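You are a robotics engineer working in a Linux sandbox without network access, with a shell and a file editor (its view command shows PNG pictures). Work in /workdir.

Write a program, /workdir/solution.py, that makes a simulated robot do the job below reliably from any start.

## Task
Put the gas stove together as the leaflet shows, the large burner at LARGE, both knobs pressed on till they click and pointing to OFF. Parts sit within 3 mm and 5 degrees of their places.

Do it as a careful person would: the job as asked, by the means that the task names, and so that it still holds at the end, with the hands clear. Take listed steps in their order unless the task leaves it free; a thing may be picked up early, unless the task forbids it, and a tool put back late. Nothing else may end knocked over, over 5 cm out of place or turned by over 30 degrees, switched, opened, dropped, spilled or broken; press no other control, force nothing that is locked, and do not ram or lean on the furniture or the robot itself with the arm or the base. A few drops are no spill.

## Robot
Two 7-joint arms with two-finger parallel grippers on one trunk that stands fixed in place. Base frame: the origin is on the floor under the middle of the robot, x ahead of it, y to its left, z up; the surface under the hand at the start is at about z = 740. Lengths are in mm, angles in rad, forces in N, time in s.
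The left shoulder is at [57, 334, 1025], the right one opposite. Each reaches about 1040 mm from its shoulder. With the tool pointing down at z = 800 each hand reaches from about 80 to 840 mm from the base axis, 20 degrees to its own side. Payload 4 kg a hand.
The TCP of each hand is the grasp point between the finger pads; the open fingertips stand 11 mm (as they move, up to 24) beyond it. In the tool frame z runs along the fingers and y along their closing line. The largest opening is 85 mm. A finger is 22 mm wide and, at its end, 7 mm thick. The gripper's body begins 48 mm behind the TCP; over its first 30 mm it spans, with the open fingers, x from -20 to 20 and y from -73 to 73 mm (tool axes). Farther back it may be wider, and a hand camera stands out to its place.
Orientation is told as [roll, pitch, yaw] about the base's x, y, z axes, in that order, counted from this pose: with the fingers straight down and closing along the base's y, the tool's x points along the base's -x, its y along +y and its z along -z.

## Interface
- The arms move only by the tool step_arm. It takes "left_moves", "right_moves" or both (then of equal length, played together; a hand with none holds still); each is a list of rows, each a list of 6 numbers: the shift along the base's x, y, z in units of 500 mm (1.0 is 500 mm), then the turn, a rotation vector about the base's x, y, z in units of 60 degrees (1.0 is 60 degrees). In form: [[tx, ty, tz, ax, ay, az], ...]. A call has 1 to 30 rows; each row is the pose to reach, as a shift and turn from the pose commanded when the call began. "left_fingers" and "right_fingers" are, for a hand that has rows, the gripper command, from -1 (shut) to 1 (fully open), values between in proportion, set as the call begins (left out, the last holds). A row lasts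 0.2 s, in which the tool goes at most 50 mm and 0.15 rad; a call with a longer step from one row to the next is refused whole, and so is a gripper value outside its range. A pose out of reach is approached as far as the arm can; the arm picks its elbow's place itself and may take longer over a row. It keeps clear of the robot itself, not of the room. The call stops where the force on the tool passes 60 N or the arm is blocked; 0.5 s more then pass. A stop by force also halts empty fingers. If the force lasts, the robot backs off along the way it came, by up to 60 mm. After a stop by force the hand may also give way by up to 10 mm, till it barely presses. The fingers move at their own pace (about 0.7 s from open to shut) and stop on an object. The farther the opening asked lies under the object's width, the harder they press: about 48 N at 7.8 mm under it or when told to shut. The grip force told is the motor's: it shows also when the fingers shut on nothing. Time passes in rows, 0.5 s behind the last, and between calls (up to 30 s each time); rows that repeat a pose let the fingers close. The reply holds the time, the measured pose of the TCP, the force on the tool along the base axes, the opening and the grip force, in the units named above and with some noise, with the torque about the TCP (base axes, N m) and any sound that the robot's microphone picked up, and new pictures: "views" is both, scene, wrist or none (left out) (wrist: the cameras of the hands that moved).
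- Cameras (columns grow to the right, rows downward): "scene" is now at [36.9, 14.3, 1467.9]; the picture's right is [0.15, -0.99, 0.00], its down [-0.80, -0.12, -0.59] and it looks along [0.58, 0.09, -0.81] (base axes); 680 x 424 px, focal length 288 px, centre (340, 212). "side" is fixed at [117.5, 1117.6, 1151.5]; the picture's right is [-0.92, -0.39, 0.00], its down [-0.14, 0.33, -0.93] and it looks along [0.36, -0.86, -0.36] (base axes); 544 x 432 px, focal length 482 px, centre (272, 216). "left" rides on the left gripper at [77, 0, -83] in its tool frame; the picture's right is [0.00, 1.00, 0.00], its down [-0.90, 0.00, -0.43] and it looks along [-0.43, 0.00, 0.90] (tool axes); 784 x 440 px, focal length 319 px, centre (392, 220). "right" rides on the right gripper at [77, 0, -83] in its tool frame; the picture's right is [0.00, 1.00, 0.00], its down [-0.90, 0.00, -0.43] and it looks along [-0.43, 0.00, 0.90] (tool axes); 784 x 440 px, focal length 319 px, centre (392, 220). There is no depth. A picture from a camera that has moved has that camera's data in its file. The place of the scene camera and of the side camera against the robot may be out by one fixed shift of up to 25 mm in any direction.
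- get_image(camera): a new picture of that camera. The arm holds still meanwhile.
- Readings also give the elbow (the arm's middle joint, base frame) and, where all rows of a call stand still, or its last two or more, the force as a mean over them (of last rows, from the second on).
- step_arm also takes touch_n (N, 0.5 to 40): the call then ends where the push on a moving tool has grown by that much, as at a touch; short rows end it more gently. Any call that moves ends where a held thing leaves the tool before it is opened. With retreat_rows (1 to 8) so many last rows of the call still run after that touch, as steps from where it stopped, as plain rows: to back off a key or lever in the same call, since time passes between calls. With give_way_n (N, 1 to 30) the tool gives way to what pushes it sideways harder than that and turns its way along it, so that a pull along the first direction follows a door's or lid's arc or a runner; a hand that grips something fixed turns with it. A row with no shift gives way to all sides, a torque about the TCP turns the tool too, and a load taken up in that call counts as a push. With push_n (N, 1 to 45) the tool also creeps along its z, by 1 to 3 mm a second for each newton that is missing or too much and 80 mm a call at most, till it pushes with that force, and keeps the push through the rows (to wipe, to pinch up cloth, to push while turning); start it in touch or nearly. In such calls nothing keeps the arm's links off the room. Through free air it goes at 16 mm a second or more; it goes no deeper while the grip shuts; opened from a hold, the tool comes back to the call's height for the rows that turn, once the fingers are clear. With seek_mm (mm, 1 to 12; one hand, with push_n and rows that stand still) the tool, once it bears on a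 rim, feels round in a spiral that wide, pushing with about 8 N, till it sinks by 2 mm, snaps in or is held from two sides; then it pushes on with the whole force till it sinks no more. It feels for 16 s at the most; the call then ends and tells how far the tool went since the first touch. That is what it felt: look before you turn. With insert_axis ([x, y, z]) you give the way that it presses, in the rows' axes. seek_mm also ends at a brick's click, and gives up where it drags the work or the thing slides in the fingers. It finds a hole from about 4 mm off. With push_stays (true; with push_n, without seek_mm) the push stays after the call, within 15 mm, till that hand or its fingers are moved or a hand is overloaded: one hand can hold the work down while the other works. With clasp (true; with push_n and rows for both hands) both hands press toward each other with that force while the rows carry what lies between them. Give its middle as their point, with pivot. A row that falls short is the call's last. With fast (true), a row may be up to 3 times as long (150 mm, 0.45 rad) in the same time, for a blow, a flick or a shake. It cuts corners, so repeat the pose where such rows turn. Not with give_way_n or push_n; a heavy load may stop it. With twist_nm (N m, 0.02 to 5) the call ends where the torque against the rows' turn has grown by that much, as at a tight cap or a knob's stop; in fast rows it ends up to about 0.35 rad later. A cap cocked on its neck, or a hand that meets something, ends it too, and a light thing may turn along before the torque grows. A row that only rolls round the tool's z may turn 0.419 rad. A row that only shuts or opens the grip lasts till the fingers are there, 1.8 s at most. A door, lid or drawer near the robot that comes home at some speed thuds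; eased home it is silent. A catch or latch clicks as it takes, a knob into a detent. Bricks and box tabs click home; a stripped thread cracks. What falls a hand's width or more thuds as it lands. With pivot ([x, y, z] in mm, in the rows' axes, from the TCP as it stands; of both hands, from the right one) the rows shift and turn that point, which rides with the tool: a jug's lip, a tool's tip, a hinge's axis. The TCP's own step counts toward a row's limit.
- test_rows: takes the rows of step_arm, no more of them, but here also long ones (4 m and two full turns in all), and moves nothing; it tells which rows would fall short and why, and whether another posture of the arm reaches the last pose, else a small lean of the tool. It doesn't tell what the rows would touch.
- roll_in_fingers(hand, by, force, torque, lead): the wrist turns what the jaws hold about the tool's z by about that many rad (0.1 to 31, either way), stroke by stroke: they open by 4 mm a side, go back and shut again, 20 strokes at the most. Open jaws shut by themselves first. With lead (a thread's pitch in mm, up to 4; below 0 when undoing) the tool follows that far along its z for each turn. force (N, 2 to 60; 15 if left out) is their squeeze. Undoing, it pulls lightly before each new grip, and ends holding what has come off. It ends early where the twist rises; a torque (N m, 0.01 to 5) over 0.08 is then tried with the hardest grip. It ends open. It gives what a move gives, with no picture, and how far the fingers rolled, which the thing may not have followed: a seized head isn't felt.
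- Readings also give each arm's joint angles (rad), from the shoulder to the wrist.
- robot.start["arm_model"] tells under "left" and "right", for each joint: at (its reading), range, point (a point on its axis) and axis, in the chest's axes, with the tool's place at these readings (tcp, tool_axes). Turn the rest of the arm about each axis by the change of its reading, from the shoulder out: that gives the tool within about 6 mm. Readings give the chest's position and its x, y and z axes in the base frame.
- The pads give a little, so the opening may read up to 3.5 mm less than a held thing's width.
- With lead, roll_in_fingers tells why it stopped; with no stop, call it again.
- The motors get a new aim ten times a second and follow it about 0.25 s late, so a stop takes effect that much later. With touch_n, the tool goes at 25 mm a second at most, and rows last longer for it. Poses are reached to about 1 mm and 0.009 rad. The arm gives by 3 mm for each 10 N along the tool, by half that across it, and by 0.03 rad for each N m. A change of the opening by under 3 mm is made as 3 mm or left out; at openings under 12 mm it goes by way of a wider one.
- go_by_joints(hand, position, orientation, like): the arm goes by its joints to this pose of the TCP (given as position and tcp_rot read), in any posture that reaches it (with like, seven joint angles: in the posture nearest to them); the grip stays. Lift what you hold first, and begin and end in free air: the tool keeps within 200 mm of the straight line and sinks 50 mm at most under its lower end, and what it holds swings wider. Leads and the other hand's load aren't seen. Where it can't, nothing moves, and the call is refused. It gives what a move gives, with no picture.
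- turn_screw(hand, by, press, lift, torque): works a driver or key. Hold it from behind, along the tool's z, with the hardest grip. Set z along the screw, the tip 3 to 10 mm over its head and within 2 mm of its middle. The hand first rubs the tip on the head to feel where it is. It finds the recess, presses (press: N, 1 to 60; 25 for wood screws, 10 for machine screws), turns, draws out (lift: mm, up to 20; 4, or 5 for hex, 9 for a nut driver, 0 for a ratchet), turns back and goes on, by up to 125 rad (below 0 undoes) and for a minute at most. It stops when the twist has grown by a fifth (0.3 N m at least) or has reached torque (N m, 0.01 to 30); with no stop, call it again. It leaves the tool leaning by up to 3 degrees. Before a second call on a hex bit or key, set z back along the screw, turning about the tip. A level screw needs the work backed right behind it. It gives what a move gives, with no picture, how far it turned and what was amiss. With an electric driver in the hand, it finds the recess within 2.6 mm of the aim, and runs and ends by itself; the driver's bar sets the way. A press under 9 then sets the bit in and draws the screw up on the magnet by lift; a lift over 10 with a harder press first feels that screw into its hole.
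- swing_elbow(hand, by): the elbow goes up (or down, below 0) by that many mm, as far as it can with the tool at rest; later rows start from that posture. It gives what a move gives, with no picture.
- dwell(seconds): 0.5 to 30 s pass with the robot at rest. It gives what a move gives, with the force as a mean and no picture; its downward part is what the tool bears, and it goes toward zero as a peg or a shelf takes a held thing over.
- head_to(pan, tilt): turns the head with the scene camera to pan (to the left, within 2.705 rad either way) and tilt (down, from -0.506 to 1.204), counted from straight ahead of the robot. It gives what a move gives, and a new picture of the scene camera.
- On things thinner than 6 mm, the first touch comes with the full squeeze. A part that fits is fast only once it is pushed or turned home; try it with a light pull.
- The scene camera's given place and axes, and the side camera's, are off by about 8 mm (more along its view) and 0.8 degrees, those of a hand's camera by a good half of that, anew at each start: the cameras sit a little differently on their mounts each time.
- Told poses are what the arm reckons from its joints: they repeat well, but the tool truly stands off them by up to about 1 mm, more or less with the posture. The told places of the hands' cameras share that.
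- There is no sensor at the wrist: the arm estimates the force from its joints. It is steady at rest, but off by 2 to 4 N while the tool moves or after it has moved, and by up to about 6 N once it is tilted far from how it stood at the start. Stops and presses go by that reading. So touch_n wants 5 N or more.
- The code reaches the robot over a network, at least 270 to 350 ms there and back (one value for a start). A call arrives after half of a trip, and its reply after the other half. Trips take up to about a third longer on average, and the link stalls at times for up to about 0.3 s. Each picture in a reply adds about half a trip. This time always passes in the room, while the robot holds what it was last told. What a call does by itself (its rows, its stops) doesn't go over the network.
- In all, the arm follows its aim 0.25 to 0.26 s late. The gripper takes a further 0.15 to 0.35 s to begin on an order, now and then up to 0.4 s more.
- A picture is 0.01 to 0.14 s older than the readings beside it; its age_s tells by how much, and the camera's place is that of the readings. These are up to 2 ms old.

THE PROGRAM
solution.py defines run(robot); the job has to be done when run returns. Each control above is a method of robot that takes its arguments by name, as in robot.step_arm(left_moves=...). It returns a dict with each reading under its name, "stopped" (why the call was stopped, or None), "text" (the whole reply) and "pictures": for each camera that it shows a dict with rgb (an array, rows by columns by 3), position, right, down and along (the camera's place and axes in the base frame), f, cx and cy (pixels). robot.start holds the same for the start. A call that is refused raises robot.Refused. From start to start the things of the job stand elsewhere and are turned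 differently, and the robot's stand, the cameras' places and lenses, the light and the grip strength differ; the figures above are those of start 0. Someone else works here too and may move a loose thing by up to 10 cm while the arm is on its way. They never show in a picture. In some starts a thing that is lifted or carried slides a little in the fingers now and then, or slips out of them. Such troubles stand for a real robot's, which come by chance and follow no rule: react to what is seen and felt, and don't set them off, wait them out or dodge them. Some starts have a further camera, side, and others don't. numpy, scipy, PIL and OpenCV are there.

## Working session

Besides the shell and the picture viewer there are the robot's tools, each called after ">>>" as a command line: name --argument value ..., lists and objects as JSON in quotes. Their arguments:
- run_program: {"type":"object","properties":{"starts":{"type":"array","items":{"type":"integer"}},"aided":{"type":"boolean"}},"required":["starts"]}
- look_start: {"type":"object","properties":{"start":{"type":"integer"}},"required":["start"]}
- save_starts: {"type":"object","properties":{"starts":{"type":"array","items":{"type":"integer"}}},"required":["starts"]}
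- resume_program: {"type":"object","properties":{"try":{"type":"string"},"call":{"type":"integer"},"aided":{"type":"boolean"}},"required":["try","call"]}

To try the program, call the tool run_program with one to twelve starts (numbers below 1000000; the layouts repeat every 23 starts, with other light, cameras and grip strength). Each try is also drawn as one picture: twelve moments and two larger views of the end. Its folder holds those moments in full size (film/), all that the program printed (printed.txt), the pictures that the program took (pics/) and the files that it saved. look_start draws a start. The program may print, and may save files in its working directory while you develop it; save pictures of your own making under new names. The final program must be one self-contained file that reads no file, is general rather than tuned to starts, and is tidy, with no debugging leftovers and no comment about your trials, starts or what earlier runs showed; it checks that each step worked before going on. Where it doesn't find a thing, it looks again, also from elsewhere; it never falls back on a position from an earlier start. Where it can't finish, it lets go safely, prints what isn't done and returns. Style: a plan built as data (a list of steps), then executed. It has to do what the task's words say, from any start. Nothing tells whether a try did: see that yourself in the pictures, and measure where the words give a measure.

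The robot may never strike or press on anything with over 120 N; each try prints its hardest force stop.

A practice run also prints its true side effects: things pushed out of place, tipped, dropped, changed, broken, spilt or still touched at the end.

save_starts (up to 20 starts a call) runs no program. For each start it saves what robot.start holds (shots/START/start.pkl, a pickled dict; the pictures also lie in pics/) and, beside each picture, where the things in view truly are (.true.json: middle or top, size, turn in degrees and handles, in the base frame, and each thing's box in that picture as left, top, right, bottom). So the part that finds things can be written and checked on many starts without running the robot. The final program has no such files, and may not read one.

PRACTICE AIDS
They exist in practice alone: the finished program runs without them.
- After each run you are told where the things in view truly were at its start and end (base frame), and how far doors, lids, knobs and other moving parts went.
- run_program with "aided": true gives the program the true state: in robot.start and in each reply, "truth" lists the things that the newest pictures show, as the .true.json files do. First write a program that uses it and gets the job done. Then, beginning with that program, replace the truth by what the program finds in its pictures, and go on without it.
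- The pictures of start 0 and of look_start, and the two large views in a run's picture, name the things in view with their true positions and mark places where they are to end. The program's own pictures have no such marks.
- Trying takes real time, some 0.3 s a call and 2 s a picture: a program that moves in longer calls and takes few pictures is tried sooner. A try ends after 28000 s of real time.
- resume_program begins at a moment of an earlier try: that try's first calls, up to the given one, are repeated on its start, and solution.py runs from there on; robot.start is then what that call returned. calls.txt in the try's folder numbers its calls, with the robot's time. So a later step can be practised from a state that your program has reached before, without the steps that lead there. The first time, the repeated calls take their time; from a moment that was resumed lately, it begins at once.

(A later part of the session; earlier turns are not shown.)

```bash
cd /workdir; cat build.sh dev/spy.py dev/inject.py dev/show.py dev/sub.py; ls dev runs; ls runs/014_start4
```

```text
#!/bin/bash
cd /workdir
if [ "$1" = final ]; then cat src/*.py | grep -v '#DEV$' > solution.py; else cat src/*.py dev/spy.py $1 > solution.py; fi
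python3 -c "import ast;ast.parse(open('solution.py').read())" && wc -l solution.py


# ---- development aids
import pickle, sys, time
np.set_printoptions(precision=2, suppress=True, linewidth=200)
_LINES, _PICS, _CASES, _STATE = [], [], [], {'calls': 0, 'clock': 0.0, 'truth': None}
_pack = lambda t: (t.shape.name, t.pose.p, t.pose.R, t.score)


def log(*items, pic=None):
    text = ' '.join('%.2f' % i if isinstance(i, float) else str(i) for i in items).replace('array', '')
    _LINES.append('[%d %.0fs] %s' % (_STATE['calls'], _STATE['clock'], text))
    if pic is not None:
        for view in pic[0] if isinstance(pic[0], list) else [pic[0]]:
            _PICS.append(dict(tag=items[0], call=view.call, thing=_pack(pic[1]), others=[_pack(t) for t in (pic[2] if len(pic) > 2 else [])]))


def log_case(kind, job, hand, shape, place, views):
    _CASES.append(dict(kind=kind, hand=hand.name, shape=shape.name, place=place, calls=[v.call for v in views],
                       loose=[_pack(t) for t in job.loose], fitted={PLAN.index(s): _pack(t) for s, t in job.fitted.items()},
                       stove=(hand.stove.p, hand.stove.R), leaflet=(job.leaflet.p, job.leaflet.R), sides=job.sides,
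                       truth=[getattr(v, 'truth', None) for v in views]))
    near = [t for v in views for t in (v.truth or []) if t['name'].endswith(shape.name) and norm(vec(*t['centre']) - place) < (70 if kind == 'examine' else 300)]
    if near:
        log('   truth', sorted({(*t['centre'], t.get('tilt')) for t in near}))


def dump():
    open('log.txt', 'w').write('\n'.join(_LINES) + '\n')
    pickle.dump((_PICS, _VIEWS), open('log.pkl', 'wb'))
    pickle.dump(_CASES, open('cases.pkl', 'wb'))


_VIEWS = {}
_look = Hand.look


def _spied_look(self):
    view = _look(self)
    view.call, view.opening, view.truth = _STATE['calls'], self.opening, _STATE['truth']
    _VIEWS[view.call] = dict(hand=self.name, told=(view.told.p, view.told.R), cam=(view.camera.p, view.camera.R),
                             tool=(view.tool.p, view.tool.R), opening=self.opening, table=view.table,
                             stove=self.stove and (self.stove.p, self.stove.R))
    return view


Hand.look = _spied_look


class Spy:
    def __init__(self, robot):
        self._robot, self.start, self.Refused = robot, robot.start, robot.Refused

    def __getattr__(self, name):
        method = getattr(self._robot, name)

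        def call(**kw):
            _STATE['calls'] += 1
            try:
                reply = method(**kw)
            except self.Refused as e:
                log('REFUSED', name, e)
                raise
            _STATE['clock'] = reply.get('clock', _STATE['clock'])
            truth = reply.get('truth')
            _STATE['truth'] = truth.get('things') if isinstance(truth, dict) else truth
            odd = [l for l in reply['text'].split('\n') if not l.startswith(('left_', 'right_', 'chest', 'head', 'clock', 'left joints', 'right joints'))]
            if odd and name != 'get_image' and not (name == 'test_rows' and 'fall short' not in reply['text']):
                log('   >', name, ' | '.join(odd).replace("the force on the tool changed by as much as was asked; the commanded pose now lies on the row's line, as far along as the tool got", 'touch')[:260])
            return reply
        return call


def dev_hook(job):
    pass


def inject_offset(step, place):
    return place


# ---- fault injection (development only)
_rng = np.random.default_rng(int(time.time() * 1000) % 2 ** 31)
_DROP_CHANCE, _OFFSET, _TUMBLE = 0.0, 0.0, 0.0
_set_in, _play, _ARMED, _DONE = Job.set_in, Hand.play, {'at': None}, set()


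def _faulty_set_in(self, hand, step, place):
    if step not in _DONE and _rng.random() < _DROP_CHANCE:
        _DONE.add(step)
        pose = self.aiming_pose(hand, step, place, hand.held, hand.opening, self.obstacles(hand))
        goals = self.obstacles(hand).route(hand, hand.aim, pose, hand.opening, hand.held)
        poses = hand.way(goals, CARRY, 0.12)
        k = int(_rng.integers(1, len(poses) + 1))
        tumble = _rng.random() < _TUMBLE
        if tumble:
            poses = hand.way([hand.aim.shifted(UP * 45)], CARRY)
            k = len(poses)
        for first in range(0, k, 20):
            hand.play(poses[first:min(k, first + 20)])
        if tumble:
            for _ in range(20):
                pose = Pose(hand.aim.p, turn(hand.aim.R[:, 1] * _rng.choice([-1, 1]) * _rng.uniform(0.5, 1.1)) @ hand.aim.R)
                if hand.strain(pose) < np.inf and self.obstacles(hand).clearance(pose, hand.opening, hand.held) > 8 and abs(hand.angles(pose)[1]) < 1.2:
                    hand.move(pose, step=CARRY)
                    break
        log('INJECTED DROP', k, len(poses), hand.tool.p, 'tumble' if tumble else '')
        held, hand.held = hand.held, None
        hand.play((poses[k:k + 4] if not tumble else []) or [hand.aim] * 4, max(hand.opening + 9, 13))
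        hand.play([hand.aim] * 3)
        hand.held = held
        hand.grip(max(hand.grasp.width - 11, 0))
    return _set_in(self, hand, step, place)


Job.set_in = _faulty_set_in


def inject_offset(step, place):
    return place.shifted(_OFFSET * heading(1.7 * PLAN.index(step))) if step.shape is not SUPPORT else place
import sys; sys.path.insert(0,'/workdir/dev')
from lib import *
BY={s.name:s for s in SHAPES+[POST,SPINDLE]}
def run_dir(n):
    a,_,b=str(n).partition('.');return sorted(glob.glob('/workdir/runs/%03d_%s'%(int(a),'*start'+b if b else '*')))[0]
def load_run(n):
    d=run_dir(n);pics,views=pickle.load(open(d+'/log.pkl','rb'))
    files=sorted(f for f in glob.glob(d+'/pics/*.png') if not f.split('/')[-1].startswith('000'))
    calls=sorted(views)
    if len(files)!=len(calls): print('pics',len(files),'views',len(calls))
    for c,f in zip(calls,files): views[c]['file']=f
    return pics,views
def get_view(views,c):
    v=views[c];pic=load(v['file']);w=View(pic,None,None,v['table']);w.told=Pose(*v['told']);w.camera=Pose(*v['cam']);w.tool=Pose(*v['tool'])
    w.hide(w.tool,finger_blocks(v['opening']),3);w.opening=v['opening'];w.call=c;w.hand=v['hand'];return w
def unpack(t): return Thing(BY[t[0]],Pose(t[1],t[2]),t[3])
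if __name__=='__main__':
    pics,views=load_run(sys.argv[1]);lo,hi=int(sys.argv[2]),int(sys.argv[3]);tags=sys.argv[4].split(',') if len(sys.argv)>4 else None
    ims=[]
    for p in pics:
        if lo<=p['call']<=hi and (not tags or p['tag'] in tags):
            o=overlay(get_view(views,p['call']),[unpack(p['thing'])],others=[unpack(t) for t in p['others']])
            cv2.putText(o,'%d %s'%(p['call'],p['tag']),(4,372),0,.5,(255,255,0),1);ims.append(o)
    mosaic(ims[:12],min(4,len(ims)),'/workdir/pics/m.png');print(len(ims))
def sub(p,*pairs):
    p='/workdir/'+p;s=open(p).read()
    for a,b in pairs:
        assert s.count(a)==1,(p,a,s.count(a))
        s=s.replace(a,b)
    open(p,'w').write(s)
dev:
base.py
cal1.py
cal2.py
cal_left.pkl
cal_right.pkl
inject.py
layouts.pkl
layouts.py
lib.py
meas.py
refit.py
refit2.py
show.py
spy.py
stats.py
sub.py
t_cal.py
t_find.py
t_plan.py
t_stove.py
t_survey.py
util.py
v6.py

runs:
003_start0
004_start0
005_start0
006_start0
007_start0
008_start0
009_start0
009_start1
009_start2
010_start0
010_start1
010_start2
011_start2
012_start0
012_start3
012_start4
012_start5
012_start6
012_start7
013_start4
013_start9
014_start4
calls.txt
cases.pkl
film
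film.png
log.pkl
log.txt
pics
printed.txt
solution.py
```

```bash
cd /workdir; cat runs/014_start4/printed.txt | tail -20; (cat dev/inject.py; echo "_DROP_CHANCE = 0.4") > /tmp/inj.py; ./build.sh /tmp/inj.py
```

```text
At the large flame ring at LARGE: the large flame ring slipped out of the fingers.
At the large burner lid at LARGE: the large burner lid slipped out of the fingers.
At the knob ring at LARGE: the knob ring slipped out of the fingers.
At the knob ring at LARGE: the knob ring has slid too far in the fingers.
At the knob at LARGE: the knob slipped out of the fingers.
At the knob at LARGE: the knob at LARGE does not sit right.
The stove is put together.
2334 solution.py
```

>>> run_program --starts '[8,10,11]' --aided true

```text
start 8: the program ran to its end; ended at 668 s after 325 calls; force stops 0; side effects: none; picture: runs/015_start8/film.png
truly, at the start (base frame, mm): gas stove middle [475.0, -57.0, 785.0], turned -88.0 degrees; drip tray middle [441.0, 382.0, 747.0], turned -83.0 degrees; large burner cup middle [437.0, 542.0, 757.0], turned -31.0 degrees; large flame ring middle [605.0, -594.0, 747.0], turned 29.0 degrees; centre burner middle [720.0, 174.0, 757.0], turned 75.0 degrees; pan support middle [637.0, 355.0, 773.0], turned -97.0 degrees; large burner lid middle [676.0, 512.0, 745.0], turned -166.0 degrees; knob ring middle [802.0, 326.0, 744.0], turned 168.0 degrees; drip tray middle [371.0, -503.0, 747.0], turned -78.0 degrees; small burner cup middle [448.0, -654.0, 757.0], turned -67.0 degrees; small flame ring middle [538.0, 554.0, 747.0], turned -120.0 degrees; centre burner middle [706.0, -321.0, 757.0], turned 82.0 degrees; pan support middle [567.0, -428.0, 773.0], turned -93.0 degrees; small burner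 lid middle [841.0, -586.0, 745.0], turned 42.0 degrees; knob ring middle [749.0, -394.0, 744.0], turned 79.0 degrees; stove knob middle [815.0, 434.0, 754.0], turned 102.0 degrees
truly, at the end (base frame, mm): 
 place to put the large burner lid down.
At the large burner lid at LARGE: there is no place to put the large burner lid down.
At the large burner lid at LARGE: there is no place to put the large burner lid down.
At the large burner lid at LARGE: there is no place to put the large burner lid down.
At the large burner lid at LARGE: there is no place to put the large burner lid down.
At the large burner lid at LARGE: there is no place to put the large burner lid down.
At the large burner lid at LARGE: there is no place to put the large burner lid down.
At the large burner lid at LARGE: there is no place to put the large burner lid down.
At the large burner lid at LARGE: there is no place to put the large burner lid down.
At the large burner lid at LARGE: there is no place to put the large burner lid down.
At the large burner lid at LARGE: there is no place to put the large burner lid down.
At the large burner lid at LARGE: there is no place to put the large burner lid down.
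At the large burner lid at LARGE: there is no place to put the large burner lid down.
At the large burner lid at LARGE: there is no place to put the large burner lid down.
At the large burner lid at LARGE: there is no place to put the large burner lid down.
At the large burner lid at LARGE: there is no place to put the large burner lid down.
At the large burner lid at LARGE: there is no place to put the large burner lid down.
At the large burner lid at LARGE: there is no place to put the large burner lid down.
At the large burner lid at LARGE: there is no place to put the large burner lid down.
At the large burner lid at LARGE: there is no place to put the large burner lid down.
At the large burner lid at LARGE: there is no place to put the large burner lid down.
At the large burner lid at LARGE: there is no place to put the large burner lid down.
At the large burner lid at LARGE: there is no place to put the large burner lid down.
At the large burner lid at LARGE: there is no place to put the large burner lid down.
At the large burner lid at LARGE: there is no place to put the large burner lid down.
At the large burner lid at LARGE: there is no place to put the large burner lid down.
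Stopped: too many attempts: troubles.
Leaving: there is no place to put the large burner lid down.
Not done: the large burner lid at LARGE, the small burner lid at SMALL, the pan support at LARGE, the pan support at SMALL, the knob ring at LARGE, the knob ring at SMALL, the knob at LARGE, the knob at SMALL.

start 10: the program ran to its end; ended at 1700 s after 693 calls; force stops 0; side effects: none; picture: runs/015_start10/film.png
truly, at the start (base frame, mm): gas stove middle [505.0, 48.0, 785.0], turned -89.0 degrees; drip tray middle [395.0, 417.0, 747.0], turned -172.0 degrees; large burner cup middle [409.0, 621.0, 757.0], turned 63.0 degrees; large flame ring middle [526.0, -533.0, 747.0], turned -162.0 degrees; centre burner middle [781.0, 348.0, 757.0], turned -35.0 degrees; pan support middle [587.0, 467.0, 773.0], turned -84.0 degrees; large burner lid middle [556.0, 629.0, 745.0], turned 70.0 degrees; knob ring middle [865.0, 312.0, 744.0], turned -144.0 degrees; drip tray middle [364.0, -346.0, 747.0], turned -89.0 degrees; small burner cup middle [362.0, -479.0, 757.0], turned 82.0 degrees; small flame ring middle [300.0, 561.0, 747.0], turned -1.0 degrees; centre burner middle [703.0, -255.0, 757.0], turned -93.0 degrees; pan support middle [555.0, -338.0, 773.0], turned -78.0 degrees; small burner lid middle [731.0, -346.0, 745.0], turned 24.0 degrees; knob ring middle [776.0, -256.0, 744.0], turned -127.0 degrees; stove knob middle [779.0, 527.0, 754.0], turned -27.0 degrees
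truly, at the end (base frame, mm): gas stove middle [505.0, 48.0, 785.0], turned -89.0 degrees; drip tray middle [521.0, 184.0, 817.0], turned -175.0 degrees; large burner cup middle [521.0, 184.0, 830.0], turned 64.0 degrees; large flame ring middle [520.0, 184.0, 839.0], turned -113.0 degrees; centre burner middle [520.0, 184.0, 849.0], turned -48.0 degrees; pan support middle [521.0, 184.0, 843.0], turned -89.0 degrees; large burner lid middle [521.0, 184.0, 846.0], turned 71.0 degrees; knob ring middle [865.0, 312.0, 744.0], turned -144.0 degrees; drip tray middle [525.0, -87.0, 817.0], turned -87.0 degrees; small burner cup middle [525.0, -87.0, 830.0], turned 95.0 degrees; small flame ring middle [525.0, -87.0, 839.0], turned 0.0 degrees; centre burner middle [525.0, -87.0, 849.0], turned -91.0 degrees; pan support middle [526.0, -87.0, 843.0], turned 2.0 degrees; small burner lid middle [526.0, -87.0, 846.0], turned 25.0 degrees; knob ring middle [379.0, 107.0, 814.0], turned -125.0 degrees; stove knob middle [779.0, 527.0, 754.0], turned -27.0 degrees
At the drip tray at LARGE: the drip tray slipped out of the fingers.
At the small burner cup at SMALL: the small burner cup slipped out of the fingers.
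At the large flame ring at LARGE: the large flame ring slipped out of the fingers.
At the pan support at SMALL: the pan support slipped out of the fingers.
Stopped: no knob ring was found.
Not done: the knob ring at SMALL, the knob at LARGE, the knob at SMALL.

start 11: the program ran to its end; ended at 1001 s after 379 calls; force stops 0; side effects: none; picture: runs/015_start11/film.png
truly, at the start (base frame, mm): gas stove middle [467.0, 18.0, 785.0], turned -90.0 degrees; drip tray middle [315.0, 413.0, 747.0], turned -92.0 degrees; large burner cup middle [419.0, 605.0, 757.0], turned 32.0 degrees; large flame ring middle [247.0, -539.0, 747.0], turned -102.0 degrees; centre burner middle [859.0, 304.0, 757.0], turned 56.0 degrees; pan support middle [533.0, 408.0, 773.0], turned -95.0 degrees; large burner lid middle [648.0, 571.0, 745.0], turned 104.0 degrees; knob ring middle [700.0, 303.0, 744.0], turned 59.0 degrees; drip tray middle [344.0, -375.0, 747.0], turned -90.0 degrees; small burner cup middle [367.0, -547.0, 757.0], turned 147.0 degrees; small flame ring middle [799.0, 445.0, 747.0], turned 66.0 degrees; centre burner middle [735.0, -335.0, 757.0], turned -14.0 degrees; pan support middle [558.0, -395.0, 773.0], turned -71.0 degrees; small burner lid middle [463.0, -623.0, 745.0], turned -131.0 degrees; knob ring middle [586.0, -570.0, 744.0], turned 159.0 degrees; stove knob middle [728.0, 374.0, 754.0], turned -89.0 degrees
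truly, at the end (base frame, mm): gas stove middle [467.0, 18.0, 785.0], turned -90.0 degrees; drip tray middle [484.0, 153.0, 817.0], turned -98.0 degrees; large burner cup middle [483.0, 153.0, 830.0], turned -98.0 degrees; large flame ring middle [484.0, 153.0, 839.0], turned -102.0 degrees; centre burner middle [483.0, 153.0, 849.0], turned 55.0 degrees; pan support middle [534.0, 407.0, 773.0], turned -96.0 degrees; large burner lid middle [533.0, 368.0, 745.0], turned 12.0 degrees; knob ring middle [700.0, 303.0, 744.0], turned 59.0 degrees; drip tray middle [484.0, -117.0, 817.0], turned -90.0 degrees; small burner cup middle [486.0, -117.0, 830.0], turned 147.0 degrees; small flame ring middle [486.0, -118.0, 839.0], turned 65.0 degrees; centre burner middle [486.0, -118.0, 849.0], turned -14.0 degrees; pan support middle [558.0, -395.0, 773.0], turned -71.0 degrees; small burner lid middle [463.0, -623.0, 745.0], turned -131.0 degrees; knob ring middle [586.0, -570.0, 744.0], turned 159.0 degrees; stove knob middle [728.0, 374.0, 754.0], turned -89.0 degrees
At the drip tray at LARGE: the drip tray is not where it was seen.
At the drip tray at LARGE: the drip tray slipped out of the fingers.
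At the large burner cup at LARGE: the large burner cup slipped out of the fingers.
At the small flame ring at SMALL: the small flame ring slipped out of the fingers.
At the large burner lid at LARGE: the large burner lid slipped out of the fingers.
At the large burner lid at LARGE: no hand can take the large burner lid where it was seen.
At the large burner lid at LARGE: no hand can take the large burner lid where it was seen.
At the large burner lid at LARGE: no hand can take the large burner lid where it was seen.
At the large burner lid at LARGE: no hand can take the large burner lid where it was seen.
At the large burner lid at LARGE: no hand can take the large burner lid where it was seen.
At the large burner lid at LARGE: no hand can take the large burner lid where it was seen.
At the large burner lid at LARGE: no hand can take the large burner lid where it was seen.
At the large burner lid at LARGE: no hand can take the large burner lid where it was seen.
Stopped: too many attempts: the large burner lid at LARGE.
Not done: the large burner lid at LARGE, the small burner lid at SMALL, the pan support at LARGE, the pan support at SMALL, the knob ring at LARGE, the knob ring at SMALL, the knob at LARGE, the knob at SMALL.
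```

```bash
cd /workdir; ls runs | tail -4; grep -v travel runs/015_start8/log.txt | cut -c1-200 | grep -n -E "INJECT|TROUBLE|examine|truth|put down|=====|held|transfer" | head -90
```

```text
014_start4
015_start10
015_start11
015_start8
28:[51 120s] ===== the drip tray at LARGE
29:[53 124s] transfer left cost 0.1 [499.66 437.58 767.79] [0.49 0.   2.34] -> [0.49 0.   2.39]
32:[61 143s] held level [ 3.26 -0.21  4.32] 0.52 free [ 3.81 -1.74  0.58] [1.51 0.28 0.04] 0.71
36:[66 153s] ===== the drip tray at SMALL
37:[69 160s] transfer right cost 0.1 [ 440.22 -544.88  767.47] [-0.49 -0.   -2.11] -> [-0.49  0.   -2.32]
40:[77 178s] held level [0.19 0.95 5.54] 0.47 free [0.85 2.07 2.32] [-1.76 -0.13  0.03] 0.74
44:[82 188s] ===== the large burner cup at LARGE
45:[84 193s] transfer left cost 0.3 [437.01 541.14 764.68] [ 0.   -0.    1.31] -> [0.   0.   1.34]
48:[92 209s] held level [ 0.17  0.23 -0.15] 0.68 free [-0.65  0.02  0.52] [ 0.2  -0.87  0.  ] 0.73
52:[97 219s] ===== the small burner cup at SMALL
53:[99 223s] transfer right cost 0.3 [ 447.64 -654.22  767.36] [ 0.   -0.   -1.31] -> [ 0.    0.   -1.28]
56:[107 241s] held level [ 0.36 -0.22  6.36] 0.81 free [-0.22 -0.26  6.71] [ 0.04 -0.8   0.  ] 0.83
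60:[112 251s] ===== the centre burner at LARGE
61:[115 257s] transfer left cost 0.3 [719.89 173.12 778.72] [-0.    0.    1.31] -> [0.   0.   1.34]
64:[122 273s] INJECTED DROP 8 12 [610.4 154.7 907.5] 
65:[125 278s] TROUBLE the centre burner slipped out of the fingers
66:[127 282s] ===== the centre burner at LARGE
67:[131 291s]    truth [(587.0, 151.0, 827.0, 0)]
68:[138 310s] examine centre burner [582.06 151.68 809.83] [586.63 150.62 826.4 ] tilt 0.35 0.89
69:[138 310s]    truth [(587.0, 151.0, 827.0, 0)]
70:[139 310s] transfer left cost 0.3 [586.63 150.62 848.72] [0.   0.   0.26] -> [0.   0.   0.29]
73:[147 328s] held level [0.02 0.07 1.27] 0.97 free [0.01 0.02 1.14] [ 0.18 -0.22  0.  ] 0.97
77:[152 338s] ===== the centre burner at SMALL
78:[154 342s] transfer right cost 0.3 [ 705.35 -321.54  778.42] [ 0.    0.   -1.57] -> [ 0.    0.   -1.54]
81:[162 359s] held level [-0.59 -0.12  2.11] 0.98 free [-0.61 -0.12  2.21] [-0.01  0.12  0.  ] 0.98
85:[167 369s] ===== the large flame ring at LARGE
86:[168 369s] transfer right cost 0.3 [ 605.41 -594.27  760.89] [-0.   -0.   -1.57] -> [ 0.    0.   -1.54]
89:[177 390s] held level [-0.25 -0.2   1.05] 0.98 free [-0.26 -0.2   1.05] [ 0.15 -0.   -0.  ] 0.98
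93:[182 402s] ===== the small flame ring at SMALL
94:[184 407s] transfer left cost 0.6 [538.71 554.8  764.  ] [-0.    0.14  1.31] -> [0.   0.14 1.34]
97:[190 418s]    > step_arm stopped in row 3 (left hand): the held thing left the tool; the commanded pose is now the measured one
98:[190 418s] TROUBLE the small flame ring slipped out of the fingers
99:[192 422s] ===== the small flame ring at SMALL
100:[196 430s]    truth [(538.0, 554.0, 747.0, 0)]
101:[202 447s] examine small flame ring [537.83 552.79 739.83] [538.61 553.67 746.69] tilt 0.24 0.97
102:[202 447s]    truth [(538.0, 554.0, 747.0, 0)]
103:[203 447s] transfer left cost 0.8 [536.65 554.8  764.  ] [0.   0.14 2.62] -> [0.   0.14 2.65]
106:[213 473s] held level [ 0.35 -0.06  1.71] 0.97 free [ 0.08 -0.05  1.97] [-0.24 -0.73 -0.01] 0.97
110:[218 484s] ===== the large burner lid at LARGE
111:[219 484s] transfer left cost 0.3 [674.66 511.14 761.58] [ 0.   -0.    2.63] -> [0.   0.   2.65]
114:[226 502s] INJECTED DROP 8 22 [634.  440.7 908.5] 
115:[229 507s] TROUBLE the large burner lid slipped out of the fingers
116:[231 511s] ===== the large burner lid at LARGE
117:[236 524s]    truth [(610.0, 366.0, 745.0, 180)]
118:[243 545s] examine large burner lid [613.   365.27 739.83] [610.14 364.95 745.28] tilt 179.70 0.87
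119:[243 545s]    truth [(610.0, 366.0, 745.0, 180)]
120:[244 545s] transfer left cost 76.0 [606.79 369.92 757.1 ] [0.   0.   2.16] -> None
123:[251 566s] held level [0.71 0.22 0.5 ] 0.64 free [0.64 0.14 1.16] [-0.14 -1.2  -0.  ] 0.75
124:[251 566s] TROUBLE there is no place to put the large burner lid down
125:[252 568s] held level [ 0.09 -0.03  0.06] 0.66 free [-0.02 -0.08  0.7 ] [-0.1 -1.1 -0. ] 0.74
126:[252 568s] TROUBLE there is no place to put the large burner lid down
127:[253 569s] held level [-0.03 -0.   -0.02] 0.68 free [-0.12 -0.05  0.55] [-0.09 -1.01 -0.  ] 0.74
128:[253 569s] TROUBLE there is no place to put the large burner lid down
129:[254 570s] held level [-0.03  0.09  0.12] 0.70 free [-0.14  0.04  0.67] [-0.08 -0.96 -0.  ] 0.75
130:[254 570s] TROUBLE there is no place to put the large burner lid down
131:[255 572s] held level [ 0.05 -0.05 -0.04] 0.69 free [-0.06 -0.12  0.47] [-0.09 -0.92 -0.  ] 0.75
132:[255 572s] TROUBLE there is no place to put the large burner lid down
133:[256 573s] held level [-0.02  0.07  0.11] 0.69 free [-0.17  0.01  0.62] [-0.08 -0.85 -0.  ] 0.73
134:[256 573s] TROUBLE there is no place to put the large burner lid down
135:[257 574s] held level [ 0.02 -0.07  0.08] 0.69 free [-0.09 -0.13  0.51] [-0.09 -0.77 -0.  ] 0.76
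136:[257 574s] TROUBLE there is no place to put the large burner lid down
137:[258 576s] held level [-0.04  0.08  0.02] 0.71 free [-0.14  0.02  0.38] [-0.11 -0.64 -0.  ] 0.72
138:[258 576s] TROUBLE there is no place to put the large burner lid down
139:[259 577s] held level [ 0.04 -0.09 -0.05] 0.70 free [-0.04 -0.14  0.26] [-0.1  -0.56 -0.  ] 0.73
140:[259 577s] TROUBLE there is no place to put the large burner lid down
141:[260 578s] held level [-0.08  0.08  0.15] 0.70 free [-0.2   0.01  0.51] [-0.13 -0.59 -0.  ] 0.70
142:[260 578s] TROUBLE there is no place to put the large burner lid down
143:[261 580s] held level [ 0.1  -0.11 -0.11] 0.69 free [ 0.01 -0.15  0.16] [-0.11 -0.47 -0.  ] 0.70
144:[261 580s] TROUBLE there is no place to put the large burner lid down
145:[262 581s] held level [-0.04 -0.    0.18] 0.74 free [-0.16 -0.05  0.49] [-0.12 -0.52 -0.  ] 0.74
146:[262 581s] TROUBLE there is no place to put the large burner lid down
147:[263 582s] held level [-0.13  0.02  0.02] 0.71 free [-0.23  0.01  0.26] [-0.1  -0.37 -0.  ] 0.75
148:[263 582s] TROUBLE there is no place to put the large burner lid down
149:[264 584s] held level [ 0.07 -0.08 -0.1 ] 0.72 free [-0.02 -0.09  0.11] [-0.07 -0.32 -0.  ] 0.74
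150:[264 584s] TROUBLE there is no place to put the large burner lid down
151:[265 585s] held level [0.07 0.05 0.13] 0.72 free [-0.01  0.04  0.31] [-0.06 -0.29 -0.  ] 0.73
152:[265 585s] TROUBLE there is no place to put the large burner lid down
153:[266 586s] held level [-0.1   0.04  0.07] 0.72 free [-0.22 -0.04  0.32] [-0.16 -0.34 -0.  ] 0.69
154:[266 586s] TROUBLE there is no place to put the large burner lid down
155:[267 588s] held level [-0.    0.01  0.02] 0.68 free [-0.11 -0.03  0.23] [-0.11 -0.26 -0.  ] 0.71
156:[267 588s] TROUBLE there is no place to put the large burner lid down
157:[268 589s] held level [ 0.07 -0.06 -0.02] 0.73 free [ 0.02 -0.07  0.1 ] [-0.02 -0.18 -0.  ] 0.73
158:[268 589s] TROUBLE there is no place to put the large burner lid down
159:[269 590s] held level [-0.01 -0.    0.05] 0.74 free [-0.06 -0.    0.14] [-0.03 -0.14 -0.  ] 0.72
160:[269 590s] TROUBLE there is no place to put the large burner lid down
161:[270 592s] held level [-0.06  0.07 -0.01] 0.72 free [-0.1   0.05  0.06] [-0.07 -0.1  -0.  ] 0.73
162:[270 592s] TROUBLE there is no place to put the large burner lid down
163:[271 593s] held level [ 0.05 -0.08 -0.07] 0.71 free [ 0.02 -0.09 -0.  ] [-0.06 -0.11 -0.  ] 0.72
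164:[271 593s] TROUBLE there is no place to put the large burner lid down
165:[272 594s] held level [-0.13  0.01  0.09] 0.70 free [-0.18 -0.01  0.17] [-0.07 -0.1  -0.  ] 0.70
```

View /workdir/runs/015_start8/film.png

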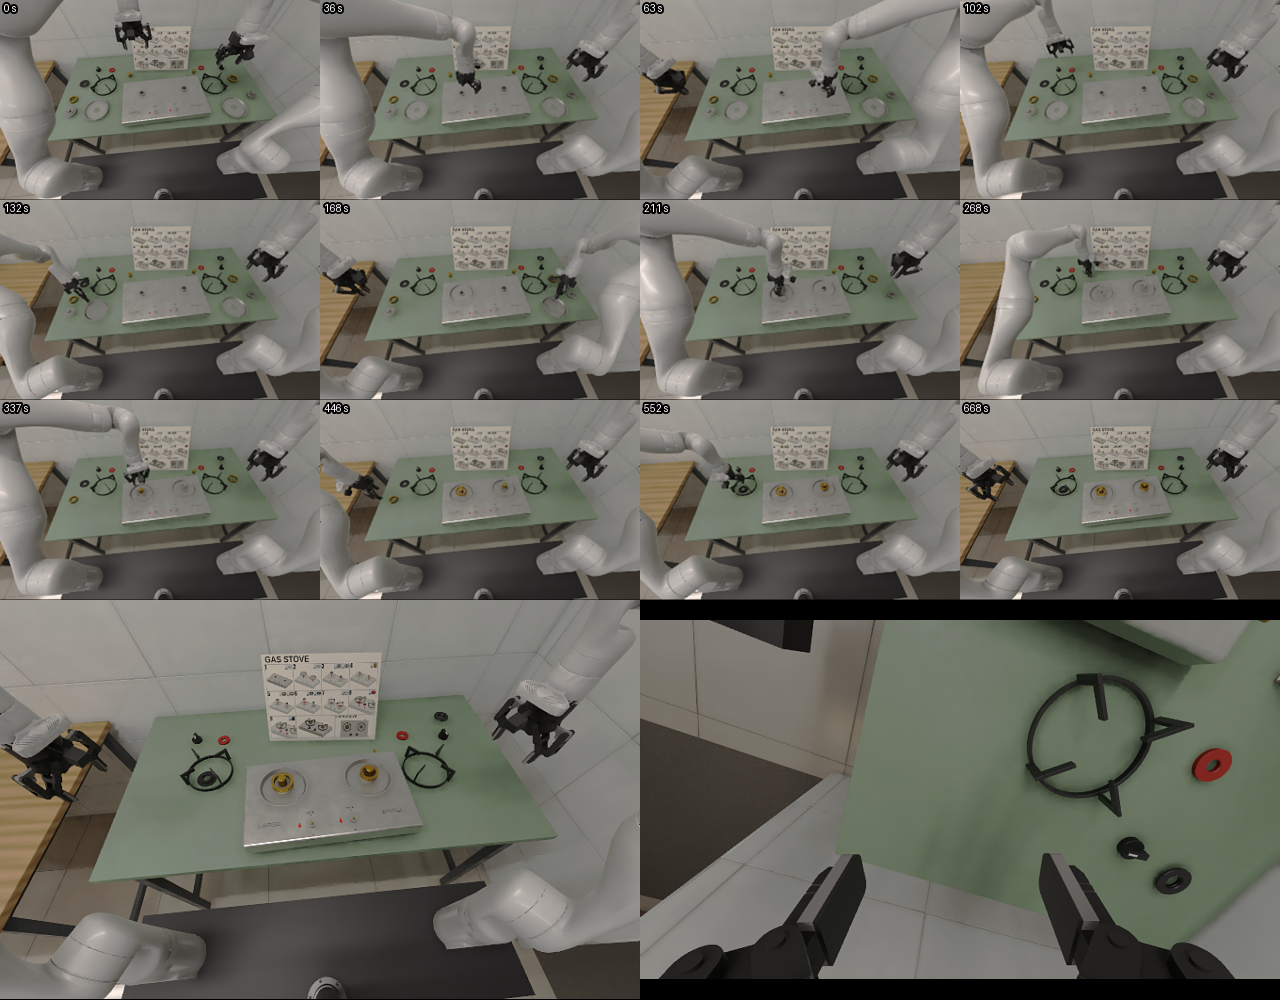

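```bash
cd /workdir; grep -v travel runs/015_start10/log.txt | cut -c1-200 | grep -E "INJECT|TROUBLE|examine|truth|put down|=====|seen|gone|wall|leaflet|look_from|held wide" | head -150
```

```text
[38 83s] leaflet [756.34 145.88 740.14] -3.15
[40 87s]   seen drip tray [394.61 417.05 740.16] -1 0.99 1.00 []
[40 87s]   seen large burner cup [408.03 621.12 740.13] 0 0.93 0.87 []
[40 87s]   seen small flame ring [299.45 560.91 740.14] 0 0.89 0.95 []
[40 87s]   seen large burner lid [554.52 628.91 740.13] 0 0.87 0.85 []
[40 87s]   seen pan support [586.57 467.42 740.12] 6 0.85 0.92 []
[42 93s]   seen knob [777.66 527.39 740.13] 61 0.83 0.83 []
[44 99s] wall 986.65 [754.4242863311624, 986.6533418474882, 983.0606080310586]
[47 107s]   seen drip tray [ 364.19 -346.03  740.05] -1 0.93 1.00 []
[47 107s]   seen small burner cup [ 361.94 -478.82  740.03] 0 0.92 1.00 []
[47 107s]   seen large flame ring [ 525.69 -532.09  740.03] 0 0.91 0.96 []
[47 107s]   seen pan support [ 555.02 -338.09  740.02] 12 0.86 0.91 []
[49 112s]   seen knob ring [ 775.17 -255.51  740.03] 0 0.92 0.91 []
[49 112s]   seen small burner lid [ 731.01 -346.08  740.04] 0 0.89 0.84 []
[49 112s]   seen centre burner [ 702.39 -254.89  740.03] 0 0.87 0.96 []
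[49 112s]   seen knob [ 809.49 -413.8   740.03] 20 0.87 0.83 []
[51 118s] wall 986.65 [656.5711493031009, 987.0072345916816, 985.6873528727648]
[59 138s] wall 985.22 [520.8037181040389, 978.1607345370696, 985.2216431397084]
[67 156s] wall 983.86 [501.314318838188, 982.9578550199864, 983.8554201800869]
[74 173s] wall 983.86 [752.8183683109141, 985.9460785782113, 898.4608579678305]
[81 190s] wall 983.86 [694.0201666911275, 985.5089648149308, 985.7264187219582]
[81 190s] ===== the drip tray at LARGE
[90 211s] INJECTED DROP 10 16 [510.6 347.1 897.5] 
[93 216s] TROUBLE the drip tray slipped out of the fingers
[102 238s] ===== the drip tray at LARGE
[106 249s]    truth [(508.0, 207.0, 830.0, 11)]
[112 265s] examine drip tray [516.43 203.95 810.14] [508.06 207.98 830.28] tilt 10.85 0.90
[112 265s]    truth [(508.0, 207.0, 830.0, 11)]
[127 296s] ===== the drip tray at SMALL
[142 330s] ===== the large burner cup at LARGE
[157 361s] ===== the small burner cup at SMALL
[166 381s] INJECTED DROP 14 18 [ 502.6 -240.2  874.4] 
[169 386s] TROUBLE the small burner cup slipped out of the fingers
[171 390s] ===== the small burner cup at SMALL
[175 398s]    truth [(524.0, -206.0, 827.0, 0)]
[183 421s] examine small burner cup [ 774.25 -135.38  740.03] [ 789.08 -112.8   767.62] tilt 94.86 0.31
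[189 438s] examine small burner cup [ 526.25 -203.38  810.03] [ 523.85 -205.55  826.9 ] tilt 0.71 0.78
[189 438s]    truth [(524.0, -206.0, 827.0, 0)]
[204 472s] ===== the centre burner at LARGE
[212 493s] wall 983.86 [520.7964586131898, 977.871318517661, 984.726983554236]
[219 508s] wall 983.86 [496.952082739386, 987.5734441847746, 984.2502597185621]
[226 525s] wall 983.86 [752.4962789930908, 986.1546298888779, 893.7563810229467]
[234 545s] wall 983.86 [718.8906311203964, 985.1212101197758, 985.8000357375598]
[251 588s]    truth [(781.0, 348.0, 757.0, 0)]
[260 614s] examine centre burner [776.3  373.8  740.14] [780.94 348.58 757.23] tilt 0.38 0.91
[260 614s]    truth [(781.0, 348.0, 757.0, 0)]
[275 650s] ===== the centre burner at SMALL
[290 681s] ===== the large flame ring at LARGE
[298 697s] INJECTED DROP 11 29 [ 528.8 -370.8  908.8] 
[301 703s] TROUBLE the large flame ring slipped out of the fingers
[303 707s] ===== the large flame ring at LARGE
[307 716s]    truth [(549.0, -297.0, 774.0, 90)]
[315 737s] examine large flame ring [ 550.63 -307.91  740.03] [ 549.49 -296.54  773.61] tilt 89.87 0.83
[315 737s]    truth [(549.0, -297.0, 774.0, 90)]
[324 755s] put down [ 378.77 -468.38  758.58] [ 0.    0.97 -2.08] lean 0.20
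[329 772s] ===== the large flame ring at LARGE
[333 784s]    truth [(383.0, -465.0, 747.0, 0)]
[341 807s] examine large flame ring [ 382.37 -465.55  740.03] [ 383.24 -464.62  747.45] tilt 0.10 0.95
[341 807s]    truth [(383.0, -465.0, 747.0, 0)]
[361 848s] ===== the small flame ring at SMALL
[377 884s] ===== the large burner lid at LARGE
[391 916s] ===== the small burner lid at SMALL
[406 946s] ===== the pan support at LARGE
[421 982s] ===== the pan support at SMALL
[430 1002s] INJECTED DROP 12 18 [ 495.7 -153.4  982.1] 
[433 1007s] TROUBLE the pan support slipped out of the fingers
[443 1031s] ===== the pan support at SMALL
[448 1046s]    truth [(521.0, 184.0, 843.0, 0), (525.0, -138.0, 853.0, 7)]
[455 1065s] examine pan support [ 532.58 -142.97  810.03] [ 523.51 -137.46  850.47] tilt 5.80 0.54
[455 1065s]    truth [(525.0, -138.0, 853.0, 7)]
[469 1128s] ===== the knob ring at LARGE
[476 1146s] wall 983.86 [611.280997325335, 982.6835560706168, 984.6173896273328]
[483 1161s] wall 983.86 [632.6741949258812, 987.2409613651573, 984.3449473605956]
[490 1179s] wall 983.86 [758.5025457193506, 985.6616015225095, 898.5597509115545]
[498 1199s] wall 983.86 [742.5979310064631, 986.7325709274998, 986.379327052409]
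[521 1258s]    truth [(865.0, 312.0, 744.0, 0)]
[530 1280s]    truth [(865.0, 312.0, 744.0, 0)]
[553 1342s]    truth [(776.0, -256.0, 744.0, 0)]
[557 1351s]    truth [(776.0, -256.0, 744.0, 0)]
[567 1380s]    truth [(776.0, -256.0, 744.0, 0)]
[573 1397s]    truth [(776.0, -256.0, 744.0, 0)]
[589 1434s] ===== the knob ring at SMALL
[596 1452s] wall 983.86 [605.4832044321347, 982.4952003249632, 985.607340440756]
[603 1466s] wall 983.63 [636.424204848709, 983.2751550416141, 983.6349997145594]
[610 1482s] wall 983.63 [756.7217725348371, 985.8530508991992, 898.3571200737553]
[617 1498s] wall 983.63 [743.171582491945, 985.7460212108668, 986.438729512139]
[622 1512s]    truth [(379.0, 107.0, 814.0, 0)]
[626 1523s]    truth [(379.0, 107.0, 814.0, 0)]
[634 1542s]    truth [(379.0, 107.0, 814.0, 0)]
[639 1555s]    truth [(865.0, 312.0, 744.0, 0)]
[648 1578s]    truth [(865.0, 312.0, 744.0, 0)]
[658 1605s]    truth [(379.0, 107.0, 814.0, 0)]
[671 1639s]    truth [(379.0, 107.0, 814.0, 0)]
```

```bash
cd /workdir; grep -v travel runs/015_start11/log.txt | cut -c1-200 | grep -E "INJECT|TROUBLE|examine|truth|put down|=====|gone|look_from|held wide|no route" | head -90
```

```text
[51 125s] ===== the drip tray at LARGE
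[56 136s]   gone drip tray [315.24 411.9  740.16]
[56 136s] TROUBLE the drip tray is not where it was seen
[56 136s] ===== the drip tray at LARGE
[66 158s] INJECTED DROP 7 20 [399.8 354.8 898. ] 
[69 164s] TROUBLE the drip tray slipped out of the fingers
[71 168s] ===== the drip tray at LARGE
[75 177s]    truth [(378.0, 398.0, 747.0, 0)]
[82 196s] examine drip tray [371.35 400.12 740.14] [378.36 397.13 747.48] tilt 0.11 0.93
[82 196s]    truth [(378.0, 398.0, 747.0, 0)]
[97 233s] ===== the drip tray at SMALL
[112 266s] ===== the large burner cup at LARGE
[121 285s] INJECTED DROP 8 19 [440.8 499.6 872.2] 
[124 290s] TROUBLE the large burner cup slipped out of the fingers
[126 295s] ===== the large burner cup at LARGE
[130 307s]    truth [(371.0, 471.0, 758.0, 180)]
[137 326s] examine large burner cup [374.12 470.08 740.14] [370.53 470.89 755.8 ] tilt 179.43 0.58
[137 326s]    truth [(371.0, 471.0, 758.0, 180)]
[146 345s] put down [376.16 488.88 778.55] [-0.   -0.89  1.69] lean 1.25
[150 359s] ===== the large burner cup at LARGE
[154 369s]    truth [(387.0, 438.0, 757.0, 0)]
[161 388s] examine large burner cup [386.65 437.09 740.14] [387.4  437.5  756.46] tilt 0.13 0.84
[161 388s]    truth [(387.0, 438.0, 757.0, 0)]
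[175 420s] ===== the small burner cup at SMALL
[191 454s] ===== the centre burner at LARGE
[206 486s] ===== the centre burner at SMALL
[221 518s] ===== the large flame ring at LARGE
[236 553s] ===== the small flame ring at SMALL
[245 573s] INJECTED DROP 3 34 [723.4 442.7 810.7] 
[248 579s] TROUBLE the small flame ring slipped out of the fingers
[250 583s] ===== the small flame ring at SMALL
[254 592s]    truth [(697.0, 432.0, 747.0, 0)]
[261 609s] examine small flame ring [695.34 433.13 740.14] [697.2  431.65 747.03] tilt 0.60 0.92
[261 609s]    truth [(697.0, 432.0, 747.0, 0)]
[277 650s] ===== the large burner lid at LARGE
[285 667s] INJECTED DROP 11 21 [565.4 425.6 909. ] 
[288 673s] TROUBLE the large burner lid slipped out of the fingers
[290 677s] ===== the large burner lid at LARGE
[294 688s]    truth [(533.0, 368.0, 745.0, 180)]
[301 708s] examine large burner lid [532.53 364.48 740.14] [533.27 367.92 745.33] tilt 178.97 0.80
[301 708s]    truth [(533.0, 368.0, 745.0, 180)]
[301 708s] TROUBLE no hand can take the large burner lid where it was seen
[301 708s] ===== the large burner lid at LARGE
[305 729s]    truth [(533.0, 368.0, 745.0, 180)]
[312 747s] examine large burner lid [533.27 363.92 740.14] [533.27 367.84 745.48] tilt 178.76 0.81
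[312 747s]    truth [(533.0, 368.0, 745.0, 180)]
[312 747s] TROUBLE no hand can take the large burner lid where it was seen
[312 747s] ===== the large burner lid at LARGE
[316 768s]    truth [(533.0, 368.0, 745.0, 180)]
[323 787s] examine large burner lid [533.27 363.84 740.14] [533.3  367.91 745.26] tilt 178.90 0.80
[323 787s]    truth [(533.0, 368.0, 745.0, 180)]
[323 787s] TROUBLE no hand can take the large burner lid where it was seen
[323 787s] ===== the large burner lid at LARGE
[327 808s]    truth [(533.0, 368.0, 745.0, 180)]
[334 827s] examine large burner lid [533.3  363.91 740.14] [533.26 367.91 745.32] tilt 178.84 0.79
[334 827s]    truth [(533.0, 368.0, 745.0, 180)]
[334 827s] TROUBLE no hand can take the large burner lid where it was seen
[334 827s] ===== the large burner lid at LARGE
[338 848s]    truth [(533.0, 368.0, 745.0, 180)]
[345 866s] examine large burner lid [533.26 363.91 740.14] [533.35 367.85 745.31] tilt 178.88 0.78
[345 866s]    truth [(533.0, 368.0, 745.0, 180)]
[345 866s] TROUBLE no hand can take the large burner lid where it was seen
[345 866s] ===== the large burner lid at LARGE
[349 888s]    truth [(533.0, 368.0, 745.0, 180)]
[356 906s] examine large burner lid [533.35 363.85 740.14] [533.28 368.09 745.32] tilt 178.87 0.82
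[356 906s]    truth [(533.0, 368.0, 745.0, 180)]
[356 906s] TROUBLE no hand can take the large burner lid where it was seen
[356 906s] ===== the large burner lid at LARGE
[360 927s]    truth [(533.0, 368.0, 745.0, 180)]
[367 948s] examine large burner lid [533.28 364.09 740.14] [533.36 367.82 745.58] tilt 178.70 0.81
[367 948s]    truth [(533.0, 368.0, 745.0, 180)]
[367 948s] TROUBLE no hand can take the large burner lid where it was seen
[367 948s] ===== the large burner lid at LARGE
[371 969s]    truth [(533.0, 368.0, 745.0, 180)]
[378 988s] examine large burner lid [533.36 363.82 740.14] [533.36 367.86 745.4 ] tilt 178.79 0.80
[378 988s]    truth [(533.0, 368.0, 745.0, 180)]
[378 988s] TROUBLE no hand can take the large burner lid where it was seen
[378 988s] ===== the large burner lid at LARGE
```

```bash
cd /workdir; grep -H -E "\] (leaflet|calib [0-9])" runs/01[2-5]*/log.txt | cut -c1-160; cat dev/lib.py; ls runs/015_start10/pics | head -30
```

```text
runs/012_start0/log.txt:[19 39s] calib 809.93 [-1.91 -2.03 -5.23] [526.82 102.75 809.93] 0.12
runs/012_start0/log.txt:[35 74s] calib 809.93 [-2.37  4.74  3.82] [527.58 102.86 809.92] 0.23
runs/012_start0/log.txt:[38 82s] leaflet [723.17 121.22 739.93] 2.01
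runs/012_start3/log.txt:[19 52s] calib 809.83 [ 0.07 -3.32  0.13] [529.88 -49.43 809.84] 0.19
runs/012_start3/log.txt:[35 87s] calib 810.13 [-5.01  1.83  2.31] [529.39 -49.   810.14] 0.13
runs/012_start3/log.txt:[37 92s] leaflet [ 745.39 -102.67  740.14] -10.03
runs/012_start4/log.txt:[19 53s] calib 809.83 [ 2.5  -7.17 -0.82] [524.94 -55.47 809.86] 0.20
runs/012_start4/log.txt:[37 93s] calib 810.83 [-4.64 -1.2   3.74] [525.71 -55.07 810.84] 0.23
runs/012_start4/log.txt:[39 96s] leaflet [723.61 -65.49 740.84] -4.01
runs/012_start5/log.txt:[19 40s] calib 809.03 [-2.42 -2.08  5.2 ] [511.    13.95 809.07] 0.51
runs/012_start5/log.txt:[35 75s] calib 809.73 [ 1.42 -2.31  2.13] [511.75  14.39 809.74] 0.13
runs/012_start5/log.txt:[38 84s] leaflet [707.71  54.82 739.07] -4.01
runs/012_start6/log.txt:[19 49s] calib 809.93 [ 1.7  -2.61  1.27] [455.42 -49.55 809.95] 0.16
runs/012_start6/log.txt:[35 85s] calib 810.23 [0.1  2.94 2.17] [454.78 -49.34 810.27] 0.44
runs/012_start6/log.txt:[37 89s] leaflet [640.36  -8.2  740.27] -0.57
runs/012_start7/log.txt:[19 39s] calib 809.83 [-2.83 -5.41  0.48] [466.47  48.68 809.85] 0.17
runs/012_start7/log.txt:[35 74s] calib 809.93 [-2.84 -1.42  6.1 ] [466.5   49.11 809.94] 0.15
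runs/012_start7/log.txt:[38 82s] leaflet [702.48 130.64 739.85] -7.45
runs/013_start4/log.txt:[19 53s] calib 810.03 [ 2.79 -6.42 -0.72] [524.59 -55.77 810.04]
runs/013_start4/log.txt:[35 88s] calib 810.83 [-4.54 -0.79  3.69] [525.81 -55.2  810.84]
runs/013_start4/log.txt:[37 94s] leaflet [721.72 -63.79 740.84] -4.01
runs/013_start9/log.txt:[19 54s] calib 809.73 [ 1.89 -1.37  8.59] [464.7  -46.86 809.74]
runs/013_start9/log.txt:[35 90s] calib 809.83 [ 2.87 -2.31  1.  ] [465.33 -45.54 809.84]
runs/013_start9/log.txt:[37 94s] leaflet [684.84 -69.26 739.84] 9.74
runs/014_start4/log.txt:[19 53s] calib 809.83 [ 2.78 -6.42 -0.5 ] [524.61 -55.64 809.84]
runs/014_start4/log.txt:[35 88s] calib 810.83 [-4.6  -0.88  3.78] [525.7  -55.21 810.84]
runs/014_start4/log.txt:[37 94s] leaflet [721.61 -63.56 740.84] -4.01
runs/015_start10/log.txt:[19 40s] calib 810.13 [1.5  2.16 2.61] [522.44  48.95 810.14]
runs/015_start10/log.txt:[35 74s] calib 810.03 [-4.81  2.53 -3.5 ] [522.37  48.45 810.03]
runs/015_start10/log.txt:[38 83s] leaflet [756.34 145.88 740.14] -3.15
runs/015_start11/log.txt:[19 52s] calib 810.13 [-2.58 -0.03  5.97] [484.2   17.3  810.14]
runs/015_start11/log.txt:[35 86s] calib 809.83 [ 1.52 -3.39 10.51] [484.66  17.15 809.84]
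runs/015_start11/log.txt:[38 94s] leaflet [718.65 -78.7  740.14] -2.01
runs/015_start8/log.txt:[19 47s] calib 809.83 [ 3.38 -2.87 -6.38] [492.18 -56.74 809.83]
runs/015_start8/log.txt:[35 82s] calib 809.53 [ 3.11 -3.66  0.65] [492.59 -56.49 809.54]
runs/015_start8/log.txt:[37 86s] leaflet [760.49 -68.2  739.54] -5.73
import glob,sys,pickle,json,time
sys.path.append('/workdir')
exec(compile(''.join(open(f).read() for f in sorted(glob.glob('/workdir/src/*.py'))),'src','exec'))
from util import mosaic,gam,load
np.set_printoptions(precision=2,suppress=True,linewidth=200)
def overlay(view,things,k=4,half=None,others=()):
    t=things[0];uv=view.project(t.pose.out(t.shape.edges[:,:3]));c=(uv.min(0)+uv.max(0))/2
    h=half or (uv.max(0)-uv.min(0)).max()/2+8;k=380/(2*h)
    M=np.array([[-k,0,190+k*c[0]],[0,-k,190+k*c[1]]]);o=cv2.warpAffine(gam(view.rgb,.6),M,(380,380),flags=cv2.INTER_CUBIC)
    for t in things:
        p,n=visible_edges(view,t,others)
        for q in view.project(t.pose.out(p))@M[:,:2].T+M[:,2]: cv2.circle(o,(int(round(q[0])),int(round(q[1]))),1,(0,80,255),-1)
    cv2.putText(o,'%s %.2f'%(things[0].shape.name,things[0].score),(4,14),0,.45,(255,0,255),1);return o
000_left.json
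000_left.png
000_right.json
000_right.png
000_scene.json
000_scene.png
000_side.json
000_side.png
005_left.json
005_left.png
008_left.json
008_left.png
010_left.json
010_left.png
013_left.json
013_left.png
015_left.json
015_left.png
018_left.json
018_left.png
020_left.json
020_left.png
028_right.json
028_right.png
031_right.json
031_right.png
033_right.json
033_right.png
036_right.json
036_right.png
```

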